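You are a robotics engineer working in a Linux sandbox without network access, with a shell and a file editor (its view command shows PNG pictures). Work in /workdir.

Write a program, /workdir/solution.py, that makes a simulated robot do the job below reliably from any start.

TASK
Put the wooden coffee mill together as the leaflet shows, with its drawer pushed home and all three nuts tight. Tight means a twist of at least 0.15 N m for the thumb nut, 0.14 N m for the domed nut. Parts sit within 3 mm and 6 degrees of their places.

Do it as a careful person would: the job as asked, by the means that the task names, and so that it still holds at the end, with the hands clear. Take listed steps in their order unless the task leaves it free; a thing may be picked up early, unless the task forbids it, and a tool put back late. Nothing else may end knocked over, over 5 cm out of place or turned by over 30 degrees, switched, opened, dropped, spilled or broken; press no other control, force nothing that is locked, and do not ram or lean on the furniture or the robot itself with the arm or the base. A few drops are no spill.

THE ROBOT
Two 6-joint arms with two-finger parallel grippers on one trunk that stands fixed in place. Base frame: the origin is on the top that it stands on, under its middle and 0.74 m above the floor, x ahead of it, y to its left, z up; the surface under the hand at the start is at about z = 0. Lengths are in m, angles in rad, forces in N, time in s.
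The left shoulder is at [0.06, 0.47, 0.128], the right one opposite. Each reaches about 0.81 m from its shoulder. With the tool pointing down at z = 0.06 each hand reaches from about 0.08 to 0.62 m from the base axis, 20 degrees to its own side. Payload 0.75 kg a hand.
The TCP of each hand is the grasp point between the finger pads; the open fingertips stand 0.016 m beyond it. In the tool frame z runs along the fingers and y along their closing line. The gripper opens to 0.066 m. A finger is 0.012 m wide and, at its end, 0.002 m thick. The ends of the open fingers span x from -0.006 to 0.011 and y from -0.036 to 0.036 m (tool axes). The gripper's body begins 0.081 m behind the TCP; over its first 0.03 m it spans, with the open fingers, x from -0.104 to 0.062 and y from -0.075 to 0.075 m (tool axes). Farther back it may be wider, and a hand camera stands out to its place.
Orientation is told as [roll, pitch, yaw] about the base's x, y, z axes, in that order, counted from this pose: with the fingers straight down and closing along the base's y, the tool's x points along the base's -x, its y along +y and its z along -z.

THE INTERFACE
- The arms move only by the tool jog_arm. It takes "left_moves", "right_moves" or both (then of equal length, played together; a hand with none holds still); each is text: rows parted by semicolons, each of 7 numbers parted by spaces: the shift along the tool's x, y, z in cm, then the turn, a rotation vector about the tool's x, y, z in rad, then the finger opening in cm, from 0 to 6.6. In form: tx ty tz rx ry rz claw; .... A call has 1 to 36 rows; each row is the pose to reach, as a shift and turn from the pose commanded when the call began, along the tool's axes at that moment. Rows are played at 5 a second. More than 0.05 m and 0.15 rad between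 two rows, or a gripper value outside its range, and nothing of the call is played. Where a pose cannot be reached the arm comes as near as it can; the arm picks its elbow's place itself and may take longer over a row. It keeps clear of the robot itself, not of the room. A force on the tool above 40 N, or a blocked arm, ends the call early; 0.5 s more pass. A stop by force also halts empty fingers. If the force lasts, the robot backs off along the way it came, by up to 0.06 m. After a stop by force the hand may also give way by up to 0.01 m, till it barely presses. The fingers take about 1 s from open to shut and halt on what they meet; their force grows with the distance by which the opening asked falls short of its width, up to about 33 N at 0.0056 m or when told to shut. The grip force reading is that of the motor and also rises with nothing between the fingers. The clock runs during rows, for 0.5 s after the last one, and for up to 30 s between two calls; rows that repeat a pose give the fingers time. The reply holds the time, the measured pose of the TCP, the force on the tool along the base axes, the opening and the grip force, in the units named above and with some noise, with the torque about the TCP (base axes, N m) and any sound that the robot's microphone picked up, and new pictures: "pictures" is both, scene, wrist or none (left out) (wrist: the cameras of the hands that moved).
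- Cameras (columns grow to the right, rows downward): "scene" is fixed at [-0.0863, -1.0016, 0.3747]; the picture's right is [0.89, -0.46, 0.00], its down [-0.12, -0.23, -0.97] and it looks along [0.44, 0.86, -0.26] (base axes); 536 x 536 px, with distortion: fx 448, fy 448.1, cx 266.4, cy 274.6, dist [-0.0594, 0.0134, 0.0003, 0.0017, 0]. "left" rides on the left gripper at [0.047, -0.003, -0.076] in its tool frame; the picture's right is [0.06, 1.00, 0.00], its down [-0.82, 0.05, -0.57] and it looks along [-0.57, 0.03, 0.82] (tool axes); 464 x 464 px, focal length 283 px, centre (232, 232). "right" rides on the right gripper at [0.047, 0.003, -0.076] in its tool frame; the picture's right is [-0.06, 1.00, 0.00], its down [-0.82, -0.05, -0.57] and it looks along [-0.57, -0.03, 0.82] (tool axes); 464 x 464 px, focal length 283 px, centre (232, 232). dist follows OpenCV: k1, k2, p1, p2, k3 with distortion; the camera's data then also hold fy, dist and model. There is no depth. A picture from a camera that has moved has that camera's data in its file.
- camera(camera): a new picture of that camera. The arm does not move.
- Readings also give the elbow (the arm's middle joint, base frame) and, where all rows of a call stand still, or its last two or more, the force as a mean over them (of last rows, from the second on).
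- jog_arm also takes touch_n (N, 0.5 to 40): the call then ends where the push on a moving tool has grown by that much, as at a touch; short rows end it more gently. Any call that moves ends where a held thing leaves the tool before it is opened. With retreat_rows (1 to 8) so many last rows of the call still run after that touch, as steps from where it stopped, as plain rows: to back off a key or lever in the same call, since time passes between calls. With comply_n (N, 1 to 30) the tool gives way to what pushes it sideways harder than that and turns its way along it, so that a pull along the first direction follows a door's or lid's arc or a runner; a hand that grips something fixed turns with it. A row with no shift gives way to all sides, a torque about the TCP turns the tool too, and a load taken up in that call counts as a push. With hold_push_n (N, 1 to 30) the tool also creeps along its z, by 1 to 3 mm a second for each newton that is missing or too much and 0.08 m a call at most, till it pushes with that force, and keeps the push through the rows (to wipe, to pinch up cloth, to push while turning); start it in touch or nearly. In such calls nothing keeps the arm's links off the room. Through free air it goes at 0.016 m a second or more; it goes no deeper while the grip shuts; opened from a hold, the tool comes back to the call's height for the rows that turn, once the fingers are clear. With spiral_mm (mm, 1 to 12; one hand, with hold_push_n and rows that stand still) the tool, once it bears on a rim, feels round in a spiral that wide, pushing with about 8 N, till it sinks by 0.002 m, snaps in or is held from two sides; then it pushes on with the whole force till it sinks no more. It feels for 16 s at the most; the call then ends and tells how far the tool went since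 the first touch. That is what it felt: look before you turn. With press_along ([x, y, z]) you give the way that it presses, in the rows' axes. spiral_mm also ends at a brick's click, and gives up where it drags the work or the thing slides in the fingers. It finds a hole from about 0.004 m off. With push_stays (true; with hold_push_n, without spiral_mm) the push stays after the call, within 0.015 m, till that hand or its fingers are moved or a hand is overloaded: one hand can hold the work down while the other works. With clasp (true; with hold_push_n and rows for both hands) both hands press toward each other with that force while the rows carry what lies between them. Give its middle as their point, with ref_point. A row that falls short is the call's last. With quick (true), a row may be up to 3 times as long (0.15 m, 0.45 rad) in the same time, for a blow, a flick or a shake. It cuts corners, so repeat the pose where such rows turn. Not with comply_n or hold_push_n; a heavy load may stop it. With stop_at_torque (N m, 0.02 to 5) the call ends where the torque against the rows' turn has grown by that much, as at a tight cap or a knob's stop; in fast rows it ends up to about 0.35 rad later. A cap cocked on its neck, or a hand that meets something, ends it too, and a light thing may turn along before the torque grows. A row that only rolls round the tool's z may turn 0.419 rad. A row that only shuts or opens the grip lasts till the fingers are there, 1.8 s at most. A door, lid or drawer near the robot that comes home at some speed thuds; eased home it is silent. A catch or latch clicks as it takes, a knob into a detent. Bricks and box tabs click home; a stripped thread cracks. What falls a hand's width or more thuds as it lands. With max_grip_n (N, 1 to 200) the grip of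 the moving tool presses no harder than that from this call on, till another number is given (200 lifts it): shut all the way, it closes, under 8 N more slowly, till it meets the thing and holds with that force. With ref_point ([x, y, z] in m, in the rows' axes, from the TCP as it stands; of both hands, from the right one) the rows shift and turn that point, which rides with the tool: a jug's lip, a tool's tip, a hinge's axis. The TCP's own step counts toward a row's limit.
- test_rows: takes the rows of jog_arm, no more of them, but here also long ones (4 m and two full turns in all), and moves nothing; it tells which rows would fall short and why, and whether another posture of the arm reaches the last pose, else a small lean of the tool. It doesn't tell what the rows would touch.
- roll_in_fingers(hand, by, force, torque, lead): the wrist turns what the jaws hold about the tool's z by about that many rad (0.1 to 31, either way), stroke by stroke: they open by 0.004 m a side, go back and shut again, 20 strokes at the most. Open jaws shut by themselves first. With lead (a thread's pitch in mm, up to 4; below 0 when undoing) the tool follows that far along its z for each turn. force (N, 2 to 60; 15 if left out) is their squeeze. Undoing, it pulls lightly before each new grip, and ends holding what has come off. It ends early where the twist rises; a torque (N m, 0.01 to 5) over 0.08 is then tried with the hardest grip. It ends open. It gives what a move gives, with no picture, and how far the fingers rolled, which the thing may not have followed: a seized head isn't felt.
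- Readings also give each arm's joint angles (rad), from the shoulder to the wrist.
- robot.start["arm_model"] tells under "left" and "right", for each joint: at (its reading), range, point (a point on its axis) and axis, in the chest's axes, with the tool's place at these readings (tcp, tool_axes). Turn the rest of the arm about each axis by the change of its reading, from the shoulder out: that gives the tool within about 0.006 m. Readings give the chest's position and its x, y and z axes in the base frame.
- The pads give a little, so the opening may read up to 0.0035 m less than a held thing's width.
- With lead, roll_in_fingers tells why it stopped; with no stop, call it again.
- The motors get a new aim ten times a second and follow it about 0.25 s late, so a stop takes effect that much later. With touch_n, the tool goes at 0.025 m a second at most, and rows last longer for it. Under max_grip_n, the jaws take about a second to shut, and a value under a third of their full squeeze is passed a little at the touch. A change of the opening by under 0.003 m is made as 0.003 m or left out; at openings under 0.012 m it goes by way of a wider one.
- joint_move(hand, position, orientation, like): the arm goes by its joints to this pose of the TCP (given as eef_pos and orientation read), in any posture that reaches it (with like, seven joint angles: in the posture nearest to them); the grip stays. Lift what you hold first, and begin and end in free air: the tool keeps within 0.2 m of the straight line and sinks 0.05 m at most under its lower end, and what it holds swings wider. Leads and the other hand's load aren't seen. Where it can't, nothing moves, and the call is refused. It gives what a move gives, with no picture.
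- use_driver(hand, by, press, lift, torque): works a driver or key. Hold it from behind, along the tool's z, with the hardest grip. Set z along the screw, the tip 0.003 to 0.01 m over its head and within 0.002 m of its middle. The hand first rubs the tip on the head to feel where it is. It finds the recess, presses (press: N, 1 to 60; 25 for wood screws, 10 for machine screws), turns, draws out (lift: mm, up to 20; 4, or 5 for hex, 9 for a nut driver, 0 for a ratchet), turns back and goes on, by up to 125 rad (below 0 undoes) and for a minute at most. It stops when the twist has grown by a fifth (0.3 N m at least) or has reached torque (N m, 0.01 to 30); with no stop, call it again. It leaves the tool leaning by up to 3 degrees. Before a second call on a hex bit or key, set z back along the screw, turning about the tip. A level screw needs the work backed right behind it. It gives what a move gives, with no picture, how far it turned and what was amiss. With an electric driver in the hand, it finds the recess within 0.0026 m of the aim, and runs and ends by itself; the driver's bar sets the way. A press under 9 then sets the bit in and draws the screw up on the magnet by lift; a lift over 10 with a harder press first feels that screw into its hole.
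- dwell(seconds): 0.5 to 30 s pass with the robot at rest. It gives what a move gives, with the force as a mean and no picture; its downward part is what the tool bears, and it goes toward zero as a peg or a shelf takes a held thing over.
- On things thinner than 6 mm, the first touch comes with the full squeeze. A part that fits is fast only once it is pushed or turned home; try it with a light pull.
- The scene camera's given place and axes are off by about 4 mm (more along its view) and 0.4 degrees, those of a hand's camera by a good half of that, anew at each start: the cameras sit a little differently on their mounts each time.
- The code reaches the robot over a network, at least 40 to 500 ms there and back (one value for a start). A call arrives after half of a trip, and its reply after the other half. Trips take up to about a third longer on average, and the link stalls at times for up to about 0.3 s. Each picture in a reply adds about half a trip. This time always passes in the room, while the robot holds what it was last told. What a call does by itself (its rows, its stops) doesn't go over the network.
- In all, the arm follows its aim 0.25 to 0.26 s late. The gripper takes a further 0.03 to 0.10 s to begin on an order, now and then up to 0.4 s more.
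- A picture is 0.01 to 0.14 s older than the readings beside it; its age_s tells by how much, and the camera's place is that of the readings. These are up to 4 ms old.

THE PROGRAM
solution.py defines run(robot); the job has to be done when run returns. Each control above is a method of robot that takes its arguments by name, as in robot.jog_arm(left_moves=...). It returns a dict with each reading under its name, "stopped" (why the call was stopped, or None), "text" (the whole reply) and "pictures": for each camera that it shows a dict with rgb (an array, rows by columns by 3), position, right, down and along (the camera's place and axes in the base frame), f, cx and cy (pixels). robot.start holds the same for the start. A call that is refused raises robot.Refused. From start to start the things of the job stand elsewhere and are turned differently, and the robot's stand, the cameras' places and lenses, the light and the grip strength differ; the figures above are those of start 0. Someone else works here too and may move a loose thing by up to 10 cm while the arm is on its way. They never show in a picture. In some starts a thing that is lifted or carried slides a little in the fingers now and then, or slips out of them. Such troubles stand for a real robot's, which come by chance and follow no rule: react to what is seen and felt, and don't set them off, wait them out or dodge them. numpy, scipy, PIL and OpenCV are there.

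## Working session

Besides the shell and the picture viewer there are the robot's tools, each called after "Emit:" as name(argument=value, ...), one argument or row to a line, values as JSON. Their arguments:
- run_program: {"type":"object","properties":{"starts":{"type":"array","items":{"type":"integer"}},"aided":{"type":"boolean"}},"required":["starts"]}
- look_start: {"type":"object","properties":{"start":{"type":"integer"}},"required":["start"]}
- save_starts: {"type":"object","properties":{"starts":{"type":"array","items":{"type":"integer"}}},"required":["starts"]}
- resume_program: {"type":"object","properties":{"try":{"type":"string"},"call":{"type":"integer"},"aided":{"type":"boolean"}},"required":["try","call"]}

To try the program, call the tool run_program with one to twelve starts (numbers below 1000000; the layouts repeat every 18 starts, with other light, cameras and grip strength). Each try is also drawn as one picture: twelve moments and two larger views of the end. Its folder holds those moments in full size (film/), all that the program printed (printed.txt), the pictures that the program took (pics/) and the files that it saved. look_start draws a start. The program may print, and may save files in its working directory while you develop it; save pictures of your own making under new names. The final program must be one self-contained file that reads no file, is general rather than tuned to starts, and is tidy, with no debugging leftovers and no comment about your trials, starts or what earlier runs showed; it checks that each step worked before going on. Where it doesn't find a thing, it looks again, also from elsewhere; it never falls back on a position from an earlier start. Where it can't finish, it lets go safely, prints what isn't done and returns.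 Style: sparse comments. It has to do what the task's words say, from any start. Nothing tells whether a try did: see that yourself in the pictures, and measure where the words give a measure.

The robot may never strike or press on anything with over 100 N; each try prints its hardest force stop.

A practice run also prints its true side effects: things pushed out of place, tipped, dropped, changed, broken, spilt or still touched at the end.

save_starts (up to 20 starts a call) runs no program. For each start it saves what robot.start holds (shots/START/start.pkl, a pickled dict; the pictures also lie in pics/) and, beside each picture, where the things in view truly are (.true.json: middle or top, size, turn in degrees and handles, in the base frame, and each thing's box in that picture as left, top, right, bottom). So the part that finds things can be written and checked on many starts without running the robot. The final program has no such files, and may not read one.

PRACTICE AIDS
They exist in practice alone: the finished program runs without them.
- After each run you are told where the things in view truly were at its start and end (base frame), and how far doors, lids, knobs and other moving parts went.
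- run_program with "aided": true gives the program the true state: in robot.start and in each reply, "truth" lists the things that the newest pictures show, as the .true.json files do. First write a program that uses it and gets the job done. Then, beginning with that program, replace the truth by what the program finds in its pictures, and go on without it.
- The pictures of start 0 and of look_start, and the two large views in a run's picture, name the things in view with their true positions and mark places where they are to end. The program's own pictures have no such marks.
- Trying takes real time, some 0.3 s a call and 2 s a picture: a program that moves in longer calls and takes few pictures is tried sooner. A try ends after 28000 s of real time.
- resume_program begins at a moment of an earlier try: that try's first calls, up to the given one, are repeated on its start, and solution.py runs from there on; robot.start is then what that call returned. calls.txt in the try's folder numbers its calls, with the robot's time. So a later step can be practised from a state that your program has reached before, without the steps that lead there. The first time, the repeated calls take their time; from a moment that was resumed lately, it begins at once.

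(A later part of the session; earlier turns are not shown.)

```bash
cd /workdir/dev; ls; wc -l *.py; cat b; cat s; cat geo.py vis.py
```

```text
arm.py
arm0.py
arm_v1.py
arm_v2.py
base0.py
boxfit.pkl
check.py
dbg.py
e1.py
e2.py
e3.py
e4.py
f1.py
g0.py
g1.py
g2.py
g3.py
g4.py
g5.py
g6.py
geo.py
h1.py
h2.py
h3.py
h4.py
h5.py
h6.py
job.py
kin.py
lay.py
m1.py
m2.py
m3.py
mont.py
p1.py
parts.py
parts0.py
t1.py
t2.py
t3.py
t4.py
t5.py
t6.py
t7.py
t8.py
tools.py
tools2.py
u1.py
u2.py
u3.py
vis.py
   238 arm.py
    46 arm0.py
   193 arm_v1.py
   186 arm_v2.py
    35 base0.py
     8 check.py
    65 dbg.py
    66 e1.py
    40 e2.py
    71 e3.py
    29 e4.py
    13 f1.py
    19 g0.py
     6 g1.py
    12 g2.py
     8 g3.py
    17 g4.py
    19 g5.py
    18 g6.py
    73 geo.py
     3 h1.py
    16 h2.py
     5 h3.py
    14 h4.py
    44 h5.py
    14 h6.py
   331 job.py
    58 kin.py
    16 lay.py
    24 m1.py
    15 m2.py
    13 m3.py
    18 mont.py
    13 p1.py
   202 parts.py
    15 parts0.py
    15 t1.py
    17 t2.py
    22 t3.py
     7 t4.py
    35 t5.py
    11 t6.py
    44 t7.py
    21 t8.py
    97 tools.py
     9 tools2.py
    12 u1.py
     4 u2.py
    20 u3.py
   283 vis.py
  2560 total
import cv2
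import numpy as np
from scipy.spatial.transform import Rotation as Rot

DOWN = np.diag([-1.0, 1.0, -1.0])


def rotation(v):
    return cv2.Rodrigues(np.asarray(v, float))[0]


def rotvec(R):
    return Rot.from_matrix(R).as_rotvec()


def pose(R=None, p=(0, 0, 0)):
    T = np.eye(4)
    if R is not None:
        T[:3, :3] = R
    T[:3, 3] = p
    return T


def shift(x=0.0, y=0.0, z=0.0):
    return pose(None, (x, y, z))


def spin(yaw, p=(0, 0, 0)):
    return pose(rotation((0, 0, yaw)), p)


def inv(T):
    return pose(T[:3, :3].T, -T[:3, :3].T @ T[:3, 3])


def apply(T, p):
    return np.asarray(p, float) @ T[:3, :3].T + T[:3, 3]


def difference(A, B):
    """Shift and turn, in the outer frame's axes, that take B to A."""
    return np.r_[A[:3, 3] - B[:3, 3], rotvec(A[:3, :3] @ B[:3, :3].T)]


def moved(T, d):
    return pose(rotation(d[3:]) @ T[:3, :3], T[:3, 3] + d[:3])


def yaw_of(T):
    return np.arctan2(T[1, 0] - T[0, 1], T[0, 0] + T[1, 1])


def tilt_of(T):
    return np.arccos(np.clip(T[2, 2], -1, 1))


def wrap(a, period=2 * np.pi):
    return (a + period / 2) % period - period / 2


def norm(v):
    return float(np.linalg.norm(v))


def tool_pose(p, yaw=0.0, lean=0.0):
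    """Fingers down, camera side facing along yaw, fingertips leaning forward by lean."""
    return pose(rotation((0, 0, yaw)) @ rotation((0, -lean, 0)) @ DOWN, p)


def read_pose(reply, hand):
    return pose(Rot.from_euler('xyz', reply[hand + '_orientation']).as_matrix() @ DOWN, reply[hand + '_eef_pos'])


class Shape:
    """A triangle mesh with the edges that can show in a picture."""

    def __init__(self, points, faces, wires=()):
        self.points, self.faces, self.wires = np.array(points, float), np.array(faces, int).reshape(-1, 3), list(wires)
        a, b, c = self.points[self.faces].transpose(1, 0, 2)
        normals = np.cross(b - a, c - a)
        self.normals = normals / np.maximum(np.linalg.norm(normals, axis=1, keepdims=True), 1e-15)
        sides = {}
        for k, face in enumerate(self.faces.tolist()):
            for i in range(3):
                sides.setdefault(tuple(sorted((face[i], face[i - 1]))), []).append(k)
        pairs = [(e, f) for e, f in sides.items() if len(f) == 2]
        self.ends = np.array([e for e, _ in pairs] + self.wires, int).reshape(-1, 2)
        self.beside = np.array([f for _, f in pairs], int).reshape(-1, 2)
        self.crease = np.einsum('ij,ij->i', *self.normals[self.beside].transpose(1, 0, 2)) < 0.85

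    def __add__(self, other):
        n = len(self.points)
        return Shape(np.vstack([self.points, other.points]), np.vstack([self.faces, other.faces + n]),
                     self.wires + [(i + n, j + n) for i, j in other.wires])

    def at(self, T):
        return Shape(apply(T, self.points), self.faces, self.wires)

    def outline(self, eye):
        front = np.einsum('ij,ij->i', self.normals, eye - self.points[self.faces[:, 0]]) > 0
        a, b = front[self.beside].T
        return self.ends[np.r_[(a != b) | (self.crease & a), np.ones(len(self.wires), bool)]], front


def loft(rings, closed=False):
    """Skin over rings of points that run counter-clockwise, from the lowest ring up."""
    m, n = len(rings), len(rings[0])
    faces = []
    for k in range(m if closed else m - 1):
        lo, hi = k * n, (k + 1) % m * n
        for i in range(n):
            j = (i + 1) % n
            faces += [(lo + i, lo + j, hi + j), (lo + i, hi + j, hi + i)]
    points = np.vstack(rings)
    if not closed:
        points = np.vstack([points, rings[0].mean(0), rings[-1].mean(0)])
        for i in range(n):
            j = (i + 1) % n
            faces += [(m * n, j, i), (m * n + 1, (m - 1) * n + i, (m - 1) * n + j)]
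    return Shape(points, faces)


def circle(r, z, x=0.0, y=0.0, n=36):
    a = np.arange(n) * 2 * np.pi / n
    return np.c_[x + r * np.cos(a), y + r * np.sin(a), np.full(n, z)] / 1000


def oblong(x0, x1, y0, y1, z):
    return np.array([(x0, y0, z), (x1, y0, z), (x1, y1, z), (x0, y1, z)]) / 1000


def lathe(profile, x=0.0, y=0.0, closed=False, n=36):
    return loft([circle(r, z, x, y, n) for r, z in profile], closed)


def block(x0, x1, y0, y1, z0, z1):
    return loft([oblong(x0, x1, y0, y1, z) for z in (z0, z1)])


def slab(x0, x1, y0, y1, z0, z1, edge, corner=None):
    """A block with rounded edges and corners."""
    corner = edge + 0.1 if corner is None else corner
    a = (np.arange(16) % 4 / 3 + np.arange(16) // 4) * np.pi / 2
    centres = np.repeat([(x1 - corner, y1 - corner), (x0 + corner, y1 - corner),
                         (x0 + corner, y0 + corner), (x1 - corner, y0 + corner)], 4, 0)
    b = np.radians([0, 30, 60, 90])
    levels = [(edge * (1 - np.sin(t)), z0 + edge * (1 - np.cos(t))) for t in b]
    levels += [(edge * (1 - np.cos(t)), z1 - edge * (1 - np.sin(t))) for t in b]
    return loft([np.c_[centres + (corner - inset) * np.c_[np.cos(a), np.sin(a)], np.full(16, z)] / 1000
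                 for inset, z in levels])


def wire(points, closed=True):
    n = len(points)
    return Shape(points, [], [(i, (i + 1) % n) for i in range(n if closed else n - 1)])


def hidden(points, scene):
    """Which points (camera frame) lie behind a face of the (shape, pose in the camera frame) pairs."""
    out = np.zeros(len(points), bool)
    rays = points.astype(np.float32)
    reach = 1 - 0.0007 / np.linalg.norm(points, axis=1)
    for shape, T in scene:
        a, b, c = apply(T, shape.points)[shape.faces].transpose(1, 0, 2)
        volume = np.einsum('ij,ij->i', a, np.cross(b, c))
        front = volume < 0
        a, b, c, volume = a[front], b[front], c[front], volume[front]
        u, v, w = (rays @ np.cross(p, q).T.astype(np.float32) for p, q in ((a, b), (b, c), (c, a)))
        i, j = np.nonzero((u <= 0) & (v <= 0) & (w <= 0))
        near = volume[j] > (u[i, j] + v[i, j] + w[i, j]) * reach[i]
        out[i[near]] = True
    return out


class View:
    """A hand camera's picture, with the camera's pose and the area that the fingers cover."""

    def __init__(self, picture, T):
        self.rgb = np.asarray(picture['rgb'])
        self.image = cv2.GaussianBlur(self.rgb.astype(np.float32), (0, 0), 0.6)
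        self.f, self.centre = picture['f'], np.array([picture['cx'], picture['cy']]) - 0.5
        self.T = T
        self.covered = np.zeros(self.rgb.shape[:2], np.uint8)
        self.maps = None

    def pixels(self, points):
        return self.f * points[..., :2] / np.maximum(points[..., 2:], 1e-3) + self.centre

    def project(self, points):
        return self.pixels(apply(inv(self.T), points))

    def on_plane(self, uv, z):
        uv = np.asarray(uv, float)
        rays = np.concatenate([(uv - self.centre) / self.f, np.ones(uv.shape[:-1] + (1,))], -1) @ self.T[:3, :3].T
        return self.T[:3, 3] + rays * ((z - self.T[2, 3]) / np.minimum(rays[..., 2:], -1e-3))

    def cover(self, areas, T):
        for points in areas:
            uv = np.clip(self.pixels(apply(T, points)), -3000, 3000)
            cv2.fillConvexPoly(self.covered, cv2.convexHull(np.round(uv).astype(np.int32)), 1)
        self.covered = cv2.dilate(self.covered, np.ones((7, 7), np.uint8))

    def edge_maps(self):
        """Edge strength in eight directions, spread by a few pixels."""
        if self.maps is None:
            gx, gy = (cv2.Sobel(self.image, cv2.CV_32F, *d) / 8 for d in ((1, 0), (0, 1)))
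            floor = 8 + 0.25 * self.image.mean(2)
            maps = []
            for a in np.arange(8) * np.pi / 8:
                across, along = (np.linalg.norm(gx * np.cos(b) + gy * np.sin(b), axis=2) for b in (a, a + np.pi / 2))
                g = np.maximum(across - along, 0) ** 2
                g = (g / (g + floor)).astype(np.float32)
                g = cv2.GaussianBlur(cv2.dilate(g, np.ones((3, 3))), (0, 0), 1.2) - 0.5 * cv2.GaussianBlur(g, (0, 0), 6)
                g[self.covered > 0] = 0.15
                maps.append(np.pad(g[1:-1, 1:-1], 1, constant_values=0.15))
            self.maps = np.array(maps)
        return self.maps

    def free(self, uv):
        h, w = self.covered.shape
        u, v = np.round(uv).astype(int).T
        inside = (u > 2) & (v > 2) & (u < w - 3) & (v < h - 3)
        return inside & (self.covered[np.clip(v, 0, h - 1), np.clip(u, 0, w - 1)] == 0)

    def samples(self, shape, T, others=(), spacing=3.0, everywhere=False):
        """Visible edge points of a shape: their two mesh points and the share between them."""
        M = inv(self.T) @ T
        ends, _ = shape.outline(inv(M)[:3, 3])
        P = apply(M, shape.points)[ends]
        ahead = P[..., 2].min(1) > 0.02
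        ends, P = ends[ahead], P[ahead]
        length = np.minimum(np.linalg.norm(np.diff(self.pixels(P), axis=1)[:, 0], axis=1), 1500)
        total = np.r_[0, np.cumsum(length)]
        s = np.arange(spacing / 2, total[-1], spacing)
        k = np.searchsorted(total, s, 'right') - 1
        t = (s - total[k]) / length[k]
        points = P[k, 0] + (P[k, 1] - P[k, 0]) * t[:, None]
        keep = np.nonzero(self.free(self.pixels(points)) | everywhere)[0]
        scene = [(shape, M)] + [(o, inv(self.T) @ To) for o, To in others]
        keep = keep[~hidden(points[keep], scene)]
        return ends[k[keep]], t[keep]

    def trace(self, points, ends, t):
        """World points, pixels and edge normals of samples."""
        a, b = points[ends].transpose(1, 0, 2)
        P = a + (b - a) * t[:, None]
        d = self.project(b) - self.project(a)
        d /= np.maximum(np.linalg.norm(d, axis=1, keepdims=True), 1e-9)
        return P, self.project(P), np.c_[-d[:, 1], d[:, 0]]

    def edges(self, uv, normals, reach):
        """Offsets and strengths of the colour edges along each normal."""
        s = np.arange(-reach - 1.5, reach + 1.6, 0.5)
        line = uv[:, None] + normals[:, None] * s[None, :, None]
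        along = np.c_[normals[:, 1], -normals[:, 0]][:, None]
        colour = sum(cv2.remap(self.image, (line + k * along).astype(np.float32), None, cv2.INTER_CUBIC,
                               borderMode=cv2.BORDER_REPLICATE) for k in (-1.3, 0, 1.3)) / 3
        step = colour[:, 2:] - colour[:, :-2]
        grey = step.mean(2, keepdims=True)
        g = np.sqrt(grey[..., 0] ** 2 + 3 * ((step - grey) ** 2).sum(2))
        left, mid, right = g[:, :-2], g[:, 1:-1], g[:, 2:]
        peak = (mid >= left) & (mid > right) & self.free(line[:, 2:-2].reshape(-1, 2)).reshape(mid.shape)
        offset = s[2:-2] + 0.25 * (left - right) / np.minimum(left + right - 2 * mid, -1e-6)
        floor = 8 + 0.25 * colour[:, 2:-2].mean(2)
        return offset, np.where(peak, mid ** 2 / (mid ** 2 + floor), 0)

    def jacobian(self, P, normals, pivot):
        """Pixel motion along the normals for a shift and a turn about pivot, in world axes."""
        C = apply(inv(self.T), P)
        g = np.c_[normals, -(normals * C[:, :2]).sum(1) / C[:, 2]] * (self.f / C[:, 2:]) @ self.T[:3, :3].T
        return np.c_[g, np.cross(P - pivot, g)]


def pick_edges(offset, strength, predicted, sigma):
    r = offset - predicted[:, None]
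    w = strength * np.exp(-0.5 * (r / sigma) ** 2)
    k = w.argmax(1)
    rows = np.arange(len(k))
    return offset[rows, k], w[rows, k]


class Fit:
    def __init__(self, T, score, count, covariance):
        self.T, self.score, self.count, self.covariance = T, score, count, covariance


def fit(views, shape, T, spread, others=(), reaches=(8, 4, 2.5), prior=None):
    """Lay a shape's edges on those of the pictures.

    spread: 6 x k matrix, the one-sigma shifts and turns (world axes, about T's origin) that the pose may take.
    """
    prior = T if prior is None else prior
    x = np.linalg.lstsq(spread, difference(T, prior), rcond=None)[0]
    H, score, count = np.eye(len(x)), 0.0, 0
    for reach in reaches:
        T = moved(prior, spread @ x)
        parts = []
        for view in views:
            P, uv, normals = view.trace(apply(T, shape.points), *view.samples(shape, T, others))
            if len(P):
                parts.append((*view.edges(uv, normals, reach), view.jacobian(P, normals, T[:3, 3]) @ spread))
        if not parts:
            return Fit(T, 0.0, 0, spread @ spread.T)
        offset, strength, J = (np.vstack(p) for p in zip(*parts))
        dx = np.zeros(len(x))
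        for sigma in np.geomspace(reach * 0.6, max(0.6, reach * 0.2), 7):
            target, w = pick_edges(offset, strength, J @ dx, sigma)
            w = w / (4 * sigma ** 2)
            H = (J.T * w) @ J + np.eye(len(x))
            dx = np.linalg.solve(H, (J.T * w) @ target - x)
        x = x + dx
        score, count = pick_edges(offset, strength, J @ dx, 0.8)[1].mean(), len(J)
    return Fit(moved(prior, spread @ x), score, count, spread @ np.linalg.inv(H) @ spread.T)


def freedom(T, shifts, turns):
    """Spread along the axes of T: shifts in mm, turns in degrees."""
    R = T[:3, :3]
    S = np.block([[R * np.array(shifts) / 1000, np.zeros((3, 3))], [np.zeros((3, 3)), R * np.radians(turns)]])
    return S[:, np.abs(S).max(0) > 0]


def search(view, shape, T, radius, turns=(0.0,), keep=4):
    """The best places for a shape within radius of T and turned about the vertical, as (score, pose) pairs."""
    maps = view.edge_maps()
    step = 2.5 * norm(T[:3, 3] - view.T[:3, 3]) / view.f
    line = np.arange(-int(radius / step), int(radius / step) + 1) * step
    grid = np.stack([*np.meshgrid(line, line), np.zeros((len(line),) * 2)], -1).reshape(-1, 3)
    offsets = (grid @ view.T[:3, :3]).astype(np.float32)
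    found = []
    for turn in turns:
        Tt = moved(T, np.array([0, 0, 0, 0, 0, turn]))
        P, _, normals = view.trace(apply(Tt, shape.points), *view.samples(shape, Tt, everywhere=True))
        if len(P) < 10:
            continue
        some = np.linspace(0, len(P) - 1, min(len(P), 120)).astype(int)
        bins = np.round(np.arctan2(*normals[some].T[::-1]) * 8 / np.pi).astype(int) % 8
        uv = view.pixels(apply(inv(view.T), P[some]).astype(np.float32) + offsets[:, None])
        u, v = np.clip(uv + 0.5, 0, len(maps[0]) - 1).astype(int).transpose(2, 0, 1)
        scores = maps[bins, v, u].mean(1).reshape(len(line), -1)
        peaks = np.nonzero((scores == cv2.dilate(scores, np.ones((7, 7)))).ravel())[0]
        for k in peaks[np.argsort(-scores.ravel()[peaks])[:keep]]:
            found.append((scores.ravel()[k], shift(*grid[k]) @ Tt))
    return sorted(found, key=lambda f: -f[0])[:keep]


def spread_of(covariance):
    values, vectors = np.linalg.eigh(covariance)
    return vectors * np.sqrt(np.maximum(values, 1e-14))




def about(spread, T, pivot):
    """A spread whose turns go about pivot, told about the origin of T."""
    return np.vstack([spread[:3] + np.cross(spread[3:].T, T[:3, 3] - pivot).T, spread[3:]])cat: b: No such file or directory
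cat: s: No such file or directory
```

```bash
cd /workdir/dev; cat parts.py kin.py
```

```text
# Shapes are in mm, with the origin at the middle of the underside. The mill's drawer side is -y.
def prism(half_x, half_y, z0, z1, x=0.0, y=0.0, corner=0.0):
    return np.array([x, y, (z0 + z1) / 2, half_x, half_y, (z1 - z0) / 2, corner]) / 1000


def drum(r, z0, z1, x=0.0, y=0.0):
    return prism(r, r, z0, z1, x, y, r)


def distance(points, solid):
    d = np.abs(points - solid[:3]) - solid[3:6]
    flat = d[:, :2] + solid[6]
    flat = np.linalg.norm(np.maximum(flat, 0), axis=1) + np.minimum(flat.max(1), 0) - solid[6]
    d = np.c_[flat, d[:, 2]]
    return np.linalg.norm(np.maximum(d, 0), axis=1) + np.minimum(d.max(1), 0)


def cloud(solids, step=0.008):
    """Points on the skins of solids."""
    points = []
    for s in solids:
        grid = np.stack(np.meshgrid(*[np.linspace(-h, h, int(2 * h / step) + 2) for h in s[3:6]]), -1).reshape(-1, 3)
        grid = grid[(np.abs(grid) > s[3:6] - 1e-6).any(1)]
        if s[6]:
            grid[:, :2] *= np.minimum(1, s[6] / np.maximum(np.linalg.norm(grid[:, :2], axis=1, keepdims=True), 1e-9))
        points.append(grid + s[:3])
    return np.vstack(points)


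def pinch(x, y, z, yaw, lean=0.0):
    """Tool pose with the pads at x, y and the lowest corner of the fingertips at height z (mm)."""
    T = tool_pose((0, 0, 0), yaw, lean)
    pad, tips = apply(T, (2.5, 0, 11)), apply(T, [(9.7, 0, 15.7), (-1, 0, 15.7)])
    return shift(*np.array([x - pad[0], y - pad[1], z - tips[:, 2].min()]) / 1000) @ T


OPEN = 0.066
CAMERA_TILT = 0.607
HAND = cloud([prism(32.5, 75, -100, -67, -2.5), prism(16, 14, -100, -66, 46), prism(35, 23, -150, -95, -70),
              drum(32, -230, -100)], 0.011)


def hand_points(width):
    s = np.r_[0, 4, 8:64:7]
    finger = [np.c_[x, v, 15.7 - s] for x, v in ((-1 - 0.364 * s, 0.1 * s), (-1 - 0.364 * s, 2 + 0.2 * s),
                                                 (9.7 - 0.4 * s, 0.1 * s), (9.7 + 0.2 * s, 2 + 0.44 * s))]
    finger = np.vstack([np.vstack(finger) / 1000, cloud([prism(28, 16, -67, -50, 4, 20)], 0.011)]) + (0, width / 2, 0)
    return np.vstack([HAND, finger, finger * (1, -1, 1)])


def finger_areas(width):
    """Convex sets of points, in the tool frame, that hold the fingers."""
    blade = [(9.7, -0.3, 15), (-0.9, -0.2, 15.2), (-25, 6.3, -51), (9.7, 2.5, 15), (23, 30, -48), (0, 30, -60)]
    root = [(31.7, 4.5, -50), (32.5, 25, -50), (32, 60, -52), (20, 6, -66), (20, 60, -66)]
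    return [(np.array(p) + (0, width * 500, 0)) * (1, side, 1) / 1000 for p in (blade, root) for side in (1, -1)]


def finger_edges(width):
    lines = [[(9.69, -0.06, 15.67), (-1.04, -0.13, 15.54), (-23.1, 6.09, -45)], [(8.45, 1.23, 17), (16.89, 19.8, -25)],
             [(-14.34, 6.52, -48), (2.51, 1.79, -1.81), (5.39, 3.31, -17)]]
    return total(wire((np.array(line) + (0, width * 500, 0)) * (1, side, 1) / 1000, False)
                 for line in lines for side in (1, -1))


def total(shapes):
    shapes = list(shapes)
    return sum(shapes[1:], shapes[0])


def square(half, z):
    return oblong(-half, half, -half, half, z)


class Part:
    """A piece of the mill. T is its pose, once seen; seat is its place in the frame of the box."""
    name, shape, solids = '', None, []
    hand, width, rest, period = 'right', 0.0, 0.010, 0.0
    seat, lift, entries = np.eye(4), 0.0, ()

    def __init__(self):
        self.T, self.mounted = None, False
        self.points = cloud(self.solids)
        self.middle = (self.points.min(0) + self.points.max(0)) / 2

    def turns(self, step):
        """Turns about its own axis that leave the part looking the same."""
        return np.arange(0, 2 * np.pi - 1e-6, self.period or step)


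class Box(Part):
    name, rest, period = 'box', 0.0, 2 * np.pi
    shape = (slab(-66, 66, -67, 67, 0, 10, 2.7) + block(-54.8, 54.8, -54.8, 54.8, 10, 85)
             + block(-62.9, 62.9, -62.9, 62.9, 85, 95) + wire(circle(20.7, 95))
             + total(lathe([(6.9, 95), (6.9, 134), (2.9, 134), (2.9, 152), (2, 153)], x, n=24) for x in (-50, 50))
             + wire(np.array([(-37.1, -55, 10), (-37.1, -55, 48.2), (37.1, -55, 48.2), (37.1, -55, 10)]) / 1000, False))
    solids = [prism(66, 67, 0, 10), prism(55, 55, 10, 85), prism(63, 63, 85, 95),
              drum(7, 95, 134, -50), drum(7, 95, 134, 50), drum(3, 134, 153, -50), drum(3, 134, 153, 50)]


class Drawer(Part):
    name, hand, width, period = 'drawer', 'left', 0.0033, 2 * np.pi
    shape = (loft([oblong(-36, 36, -37, 63, 0), oblong(-36, 36, -37, 63, 35.6), oblong(-32.7, 32.7, -34, 59.7, 35.6),
                   oblong(-32.7, 32.7, -34, 59.7, 3.5)]) + slab(-43, 43, -43, -37, 0, 42, 1.5)
             + lathe([(4.7, 0), (4.7, 11.3), (8.2, 11.8), (9, 14), (9, 17.5), (7.5, 20)], n=20).at(
                 pose(rotation((np.pi / 2, 0, 0)), (0, -0.043, 0.022))))
    solids = [prism(36, 50, 0, 36, y=13), prism(43, 3, 0, 42, y=-40), prism(9, 10, 13, 31, y=-53)]
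    seat = shift(0, -0.018, 0.010)


class Ring(Part):
    name, hand, width = 'burr ring', 'left', 0.040
    shape = lathe([(20, 0), (20, 20), (27.1, 20), (27.1, 24), (20, 24), (20, 34), (16.5, 34), (15, 0)], closed=True)
    solids = [drum(20, 0, 34), drum(27, 20, 24)]
    seat, entries = shift(z=0.075), (0.020,)

    def grasps(self):
        return [(pinch(0, 0, 25.5, yaw, lean), lean) for yaw in YAWS for lean in LEANS]


class Shaft(Part):
    name, hand, width, rest, period = 'burr shaft', 'left', 0.0112, 0.012, np.pi / 2
    shape = (lathe([(4, 0), (4, 13), (13.2, 13), (13.9, 26), (5.6, 48.7), (5.6, 95.4)], n=24)
             + block(-3.2, 3.2, -3.2, 3.2, 95.4, 114.8) + lathe([(2.4, 114.8), (2.4, 126)], n=12))
    solids = [drum(4, 0, 13), drum(14, 13, 40), drum(5.6, 40, 126)]
    seat, entries = shift(z=0.054), (0.055, 0.043)

    def grasps(self):
        return [(pinch(0, 0, 68, yaw, lean), abs(lean - 0.2)) for yaw in YAWS for lean in LEANS]


class Hopper(Part):
    name, hand, width = 'hopper', 'left', 0.002
    shape = (lathe([(26.8, 0), (26.8, 11), (37.1, 23.6), (38.6, 32.8), (36.9, 32.8), (35, 24), (21, 8.5), (21, 0)], closed=True)
             + wire(circle(35, 24)) + wire(circle(37.2, 23.6)))
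    solids = [drum(27, 0, 15), drum(38.6, 15, 29)]
    seat, entries = shift(z=0.099), (0.081, 0.010)

    def grasps(self):
        return [(spin(yaw) @ pose(rotation((-0.19 * side, 0, 0)), (0, 0.0362 * side, 0.025)) @ pinch(0, 0, 0, 0, lean), lean)
                for yaw in YAWS for lean in LEANS for side in (1, -1)]


class Bridge(Part):
    name, width, rest, period = 'bridge', 0.022, 0.022, np.pi
    shape = (block(-61.3, 61.3, -11, 11, 0, 7) + wire(circle(6.3, 7))
             + total(wire(circle(3.65, 7, x, n=18)) for x in (-50, 50)))
    solids = [prism(61, 11, 0, 7)]
    seat, entries = shift(z=0.134), (0.046,)

    def grasps(self):
        return [(pinch(0, 0, -1.5, yaw, lean), lean) for yaw in (0, np.pi) for lean in LEANS[:2]]


class ThumbNut(Part):
    name, width = 'thumb nut', 0.022
    shape = lathe([(10.9, 0), (10.9, 11.2), (10.1, 12)]) + wire(circle(3.25, 12, n=18))
    solids = [drum(11, 0, 12)]
    entries = (0.012,)

    def __init__(self, x):
        super().__init__()
        self.seat = shift(x, 0, 0.141)

    def grasps(self):
        return [(tool_pose((0, 0, 0.0172), yaw), 0) for yaw in YAWS]


class Collar(Part):
    name, width, period = 'collar', 0.036, np.pi / 2
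    angles = np.radians(20.5 + np.add.outer(np.arange(12) * 30, (-9.65, -5.5, 5.5, 9.65))).ravel()
    teeth = np.tile((16.3, 18, 18, 16.3), 12)[:, None] * np.c_[np.cos(angles), np.sin(angles), np.zeros(48)] / 1000
    shape = loft([teeth, teeth + (0, 0, 0.009)]) + wire(square(3.8, 9))
    solids = [drum(18, 0, 9)]
    seat, entries = shift(z=0.1494), (0.0306,)

    def grasps(self):
        return [(pinch(0, 0, 1.2, yaw), 0) for yaw in np.radians(20.5 + np.arange(12) * 30)]


class Crank(Part):
    name, width, rest, period = 'crank', 0.022, 0.020, 2 * np.pi
    shape = (lathe([(11, 0), (11, 11)]) + wire(square(3.8, 11)) + block(9.5, 92, -5.5, 5.5, 0, 5.2)
             + lathe([(6, 5.2), (6, 10.8), (13, 20.4), (13, 34.6), (10.3, 39.8)], 85, n=24))
    solids = [drum(11, 0, 11), prism(42, 5.5, 0, 5, 50), drum(13, 5, 40, 85)]
    seat, entries = shift(z=0.1584), (0.0216,)

    def grasps(self):
        return [(pinch(0, 0, 1.2, yaw, lean), lean) for yaw in (0, np.pi) for lean in LEANS[:2]]


class DomedNut(Part):
    name, width = 'domed nut', 0.022
    shape = lathe([(11, 0), (11, 10), (10, 11), (9.2, 11), (8.6, 13.6), (6.9, 16.3), (4, 18.3), (1, 19)])
    solids = [drum(11, 0, 19)]
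    seat, entries = shift(z=0.1694), (0.0106,)
    grasps = ThumbNut.grasps


YAWS = np.radians(np.arange(0, 360, 15))
LEANS = np.radians([0, 10, 20, 30])
class Chain:
    """Kinematics of one arm in the base frame, with the errors found by calibration."""
    USED = [0, 1, 3, 4, 5, 6]
    # One-sigma errors: joint offsets, give under gravity, shift and turn of the foot, and of the camera mount.
    SIGMA = np.r_[0.03, 0.02, 0.03, 0.06, 0.06, 0.06, 0, 0.002, 0.004, 0.02, 0.02, 0,
                  0.008, 0.008, 0.005, 0.006, 0.006, 0, [0.002] * 3, [0.004] * 3]

    def __init__(self, model, chest):
        self.q0 = np.array(model['at'])[self.USED]
        self.lo, self.hi = np.array(model['range'])[self.USED].T
        self.points = np.array(model['point'])[self.USED] + chest
        axes = np.array(model['axis'])[self.USED]
        self.axes = axes / np.linalg.norm(axes, axis=1, keepdims=True)
        self.tool = pose(Rot.from_matrix(np.array(model['tool_axes']).T).as_matrix(), np.array(model['tcp']) + chest)
        self.shoulder = self.points[1]
        self.errors = np.zeros(len(self.SIGMA))

    def links(self, q):
        T, axes, points = np.eye(4), [], []
        for axis, point, angle in zip(self.axes, self.points, q - self.q0):
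            axes.append(T[:3, :3] @ axis)
            points.append(apply(T, point))
            R = rotation(axis * angle)
            T = T @ pose(R, point - R @ point)
        return T @ self.tool, np.array(axes), np.array(points)

    def read(self, q):
        return self.links(q)[0]

    def gravity(self, q):
        T, axes, p = self.links(q)
        centres = np.array([0.3 * p[1] + 0.7 * p[2], *(p[2:5] + p[3:]) / 2, apply(T, (-0.01, 0, -0.1))])
        weights = np.outer([0.8, 0.35, 0.4, 0.12, 0.6], (0, 0, -9.81))
        return np.array([0] + [np.cross(centres[j - 1:] - p[j], weights[j - 1:]).sum(0) @ axes[j] for j in range(1, 6)])

    def true(self, q):
        e = self.errors
        T = self.read(q + e[:6] + e[6:12] * self.gravity(q))
        R = rotation(e[15:18])
        return pose(R, e[12:15] + self.shoulder - R @ self.shoulder) @ T

    def jacobian(self, q, point):
        _, axes, points = self.links(q)
        return np.hstack([np.cross(axes, point - points), axes]).T

    def solve(self, goal, q, forward=None, margin=0.0):
        """Joint readings that put the tool at goal, and whether there are any."""
        forward = forward or self.true
        for _ in range(40):
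            e = difference(goal, forward(q))
            if np.abs(e).max() < 1e-5:
                break
            J = self.jacobian(q, self.read(q)[:3, 3])
            dq = np.linalg.solve(J.T @ J + 1e-5 * np.eye(6), J.T @ e)
            q = np.clip(q + dq * min(1, 0.4 / np.abs(dq).max()), self.lo + margin, self.hi - margin)
        return q, np.abs(e).max() < 2e-4
```

```bash
cd /workdir/dev; cat arm.py
```

```text
FRICTION = np.array([0.003, 0.007, 0.006, 0.003, 0.0045, 0.003])
LOAD_FRICTION = np.array([0, 0.0017, 0, 0, 0, 0])
SAG = np.array([0, 0.0032, 0.0021, 0, 0, 0])
RUN_UP = np.array([0.012, 0.012, 0.012, 0.02, 0.015, 0.02])
EASE = (1, 0.78, 0.58, 0.41, 0.27, 0.16, 0.07, 0)
STRETCH = 0.597


class Trouble(Exception):
    """A step went wrong and may be tried again."""


class Arm:
    """One hand: moves in true coordinates, makes up for joint friction and takes pictures."""

    def __init__(self, robot, name):
        self.robot, self.name = robot, name
        self.side = 1 if name == 'left' else -1
        self.chain = Chain(robot.start['arm_model'][name], np.array(robot.start['chest position']))
        camera = robot.start['pictures'][name]
        axes = Rot.from_matrix(np.array([camera['right'], camera['down'], camera['along']]).T).as_matrix()
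        self.given_mount = inv(read_pose(robot.start, name)) @ pose(axes, camera['position'])
        self.opening = OPEN
        self.note(robot.start)
        self.forget()
        self.load = None

    @property
    def mount(self):
        return moved(self.given_mount, self.chain.errors[18:])

    @property
    def T(self):
        return self.chain.true(self.q)

    def note(self, reply):
        self.reply = reply
        joints = np.array(reply[self.name + '_joint angles'])[Chain.USED]
        self.q = self.chain.solve(read_pose(reply, self.name), joints, self.chain.read)[0]
        self.width = reply[self.name + '_grip_width']

    def lag(self, q, heading):
        """How far the command has to lie beyond q for joints that arrive with this heading."""
        load = self.chain.gravity(q)
        return heading * (FRICTION + LOAD_FRICTION * np.abs(load)) - SAG * load

    def play(self, aims, **options):
        """Send joint aims as rows; tells whether all were played."""
        origin = inv(self.chain.read(self.aim))
        steps = [origin @ self.chain.read(aim) for aim in aims]
        rows = [' '.join('%.4f' % v for v in np.r_[D[:3, 3] * 100, rotvec(D[:3, :3]), self.opening * 100]) for D in steps]
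        self.note(self.robot.jog_arm(**{self.name + '_moves': '; '.join(rows)}, **options))
        if self.reply['stopped'] or 'out of reach' in self.reply['text']:
            self.forget()
            return False
        self.aim = aims[-1]
        return True

    def forget(self):
        self.heading, self.goal = np.zeros(6), self.q
        self.aim = self.q + self.lag(self.q, self.heading)

    def reach(self, goal, near=None):
        """Joint angles that put the tool at goal with the elbow still bent, or None."""
        wrist = apply(goal, (0, 0, -0.2)) - self.chain.shoulder
        if norm(wrist) > STRETCH + 0.03:
            return None
        if near is None:
            bearing = np.arctan2(wrist[1], wrist[0])
            near = np.array([bearing, 0.2, 1.4, 0, 1.55, wrap(bearing - yaw_of(goal @ pose(DOWN)))])
        q, ok = self.chain.solve(goal, near, margin=0.06)
        return q if ok and norm(self.chain.links(q)[2][4] - self.chain.shoulder) < STRETCH else None

    def line(self, goal, step=0.03, start=None):
        """Joint angles along the straight line to goal."""
        q = self.q if start is None else start
        T = self.chain.true(q)
        d = difference(goal, T)
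        n = int(np.ceil(max(norm(d[:3]) / step, norm(d[3:]) / min(0.11, 8 * step), 1e-6)))
        path = [q]
        for k in range(1, n + 1):
            q, ok = self.chain.solve(moved(T, d * k / n), q, margin=0.03)
            if not ok:
                raise Trouble('the %s hand cannot reach there' % self.name)
            path.append(q)
        return path

    def sweep(self, a, b, step=0.03):
        """Joint angles evenly between a and b, near enough for one row each."""
        poses = [self.chain.read(q) for q in np.linspace(a, b, 7)]
        d = np.array([difference(A, B) for A, B in zip(poses, poses[1:])])
        rows = 6 * max(np.linalg.norm(d[:, :3], axis=1).max() / step, np.linalg.norm(d[:, 3:], axis=1).max() / 0.11)
        return list(np.linspace(a, b, int(rows) + 2))

    def follow(self, path, learn=1.0, hold=1, **options):
        """Go along joint angles. In free air, learn takes up that share of what is missed at the end."""
        aims, travel = [], np.zeros(6)
        for a, b in zip(path, path[1:]):
            self.heading = np.clip(self.heading + (b - a) / 0.001, -1, 1)
            travel = np.where((b - a) * travel >= 0, travel, 0) + b - a
            aims.append(b + self.lag(b, self.heading))
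        aims += aims[-1:] * hold
        while aims:
            count = 36 if len(aims) <= 36 else 30
            if not self.play(aims[:count], **options):
                raise Trouble('the %s hand was stopped: %s' % (self.name, self.reply['stopped'] or 'out of reach'))
            aims = aims[count:]
        self.goal = path[-1]
        self.aim = self.aim + learn * (np.abs(travel) > 0.004) * (self.q - self.goal)

    def move(self, goal, step=0.03, **options):
        self.follow(self.line(goal, step), **options)

    def go_on(self, goal, step=0.001, learn=0.0, **options):
        """Slowly on to goal from where the last move was meant to end."""
        self.follow(self.line(goal, step, self.goal), learn, **options)

    def settle(self, goal, tolerance=0.0004, height=0.002, tries=4):
        """Come down on goal slowly and with every joint running, as a joint at rest sticks."""
        q = self.line(goal)[-1]
        run_up = self.line(shift(z=0.008) @ goal, start=q)[-1] - q
        J = self.chain.jacobian(q, goal[:3, 3])[:3]
        for j in np.nonzero(np.abs(run_up) < RUN_UP)[0]:
            sign = np.sign(run_up[j]) if abs(run_up[j]) > 0.004 else -1 if J[:2, j] @ (J @ run_up)[:2] > 0 else 1
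            run_up[j] = sign * RUN_UP[j]
        for _ in range(tries):
            self.follow(self.sweep(self.q, q + run_up, 0.015) + [q + run_up * s for s in EASE], learn=0.7)
            miss = difference(self.T, goal)
            if norm(miss[:2]) < tolerance and abs(miss[2]) < height:
                break
        return miss

    def relax(self, share=0.5):
        """Take back the push of a command that lies beyond what the tool touches."""
        self.goal = self.q
        self.play([self.q + self.lag(self.q, share * self.heading)] * 2)

    @property
    def twist(self):
        return self.reply[self.name + '_torque'][2]

    def roll(self, angle, step=0.4, **options):
        """Turn the last joint alone; tells whether it went all the way."""
        shares = np.linspace(0, 1, int(abs(angle) / step) + 2)[1:]
        rows = ['0 0 0 0 0 %.4f %.4f' % (s * angle, self.opening * 100) for s in [*shares, 1]]
        self.note(self.robot.jog_arm(**{self.name + '_moves': '; '.join(rows)}, **options))
        if self.reply['stopped']:
            self.forget()
            return False
        self.aim = self.aim + np.eye(6)[5] * angle
        return True

    def grip(self, opening, **options):
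        self.opening = opening
        self.play([self.aim] * 2, **options)

    def look(self):
        reply = self.robot.camera(camera=self.name)
        if self.name + '_eef_pos' in reply:
            self.note(reply)
        view = View(reply['pictures'][self.name], self.T @ self.mount)
        view.q, view.width, view.tool = self.q, self.width, self.T
        view.cover(finger_areas(self.width), inv(self.mount))
        return view

    def aimed(self, target, yaw, tilt, distance):
        """The tool pose from which the camera looks at target, tilt away from straight down."""
        T = tool_pose((0, 0, 0), yaw, tilt - CAMERA_TILT)
        camera = T @ self.mount
        return shift(*(np.array(target) - distance * camera[:3, 2] - camera[:3, 3])) @ T

    def bearing(self, p):
        return np.arctan2(*(np.array(p[:2]) - self.chain.shoulder[:2])[::-1])


class Calibration:
    """Finds both arms' errors from sightings of things that stand upright at a known height."""

    def __init__(self, arms):
        self.arms, self.sightings, self.marks, self.fingers = arms, [], [], {}
        self.covariance = np.eye(len(Chain.SIGMA) * len(arms))

    def new_mark(self, T):
        self.marks.append(T)
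        return len(self.marks) - 1

    def camera_jacobian(self, arm, q, point):
        """How the errors, in sigmas, move what the camera sees at point."""
        J = arm.chain.jacobian(q, point)
        tool = arm.chain.true(q)
        blocks = [J, J * arm.chain.gravity(q)]
        for R, pivot in ((np.eye(3), arm.chain.shoulder), (tool[:3, :3], (tool @ arm.mount)[:3, 3])):
            blocks.append(np.block([[R, np.cross(R.T, point - pivot).T], [np.zeros((3, 3)), R]]))
        return np.hstack(blocks) * Chain.SIGMA

    def doubt(self, arm, q, point):
        n, k = len(Chain.SIGMA), self.arms.index(arm)
        J = self.camera_jacobian(arm, q, point)
        return J @ self.covariance[k * n:k * n + n, k * n:k * n + n] @ J.T

    def add(self, arm, view, found, mark):
        floor = np.diag(np.r_[[0.0003] * 3, [0.002] * 3] ** 2)
        weight = np.linalg.cholesky(np.linalg.inv(4 * found.covariance + floor)).T
        self.sightings.append((arm, view.q, inv(view.T) @ found.T, weight, mark))

    def solve(self):
        n = len(Chain.SIGMA)
        first = n * len(self.arms)
        size = first + 3 * len(self.marks)
        scale = np.maximum(Chain.SIGMA, 1e-9)
        for _ in range(4):
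            H = np.diag(np.r_[np.ones(first), np.ones(size - first) * 1e-2])
            g = np.r_[np.concatenate([arm.chain.errors / scale for arm in self.arms]), np.zeros(size - first)]
            for k, arm in enumerate(self.arms):
                if arm.name in self.fingers:
                    offset, weight = self.fingers[arm.name]
                    J, part = weight * Chain.SIGMA[18:], slice(k * n + 18, k * n + n)
                    H[part, part] += J.T @ J
                    g[part] += J.T @ weight @ (arm.chain.errors[18:] - offset)
            self.misfit = []
            for arm, q, seen, weight, mark in self.sightings:
                T, k = arm.chain.true(q) @ arm.mount @ seen, self.arms.index(arm)
                r = weight @ difference(T, self.marks[mark])
                J = np.zeros((6, size))
                J[:, k * n:k * n + n] = weight @ self.camera_jacobian(arm, q, T[:3, 3])
                J[:, first + 3 * mark:first + 3 * mark + 3] = -weight[:, [0, 1, 5]]
                self.misfit.append(norm(r))
                trust = 1 if _ < 2 else 1 / (1 + (norm(r) / 5) ** 2)
                H += trust * J.T @ J
                g += trust * J.T @ r
            step = -np.linalg.solve(H, g)
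            for k, arm in enumerate(self.arms):
                arm.chain.errors = arm.chain.errors + step[k * n:k * n + n] * Chain.SIGMA
            for m, (x, y, turn) in enumerate(step[first:].reshape(-1, 3)):
                self.marks[m] = moved(self.marks[m], np.array([x, y, 0, 0, 0, turn]))
        self.covariance = np.linalg.inv(H)[:first, :first]
```

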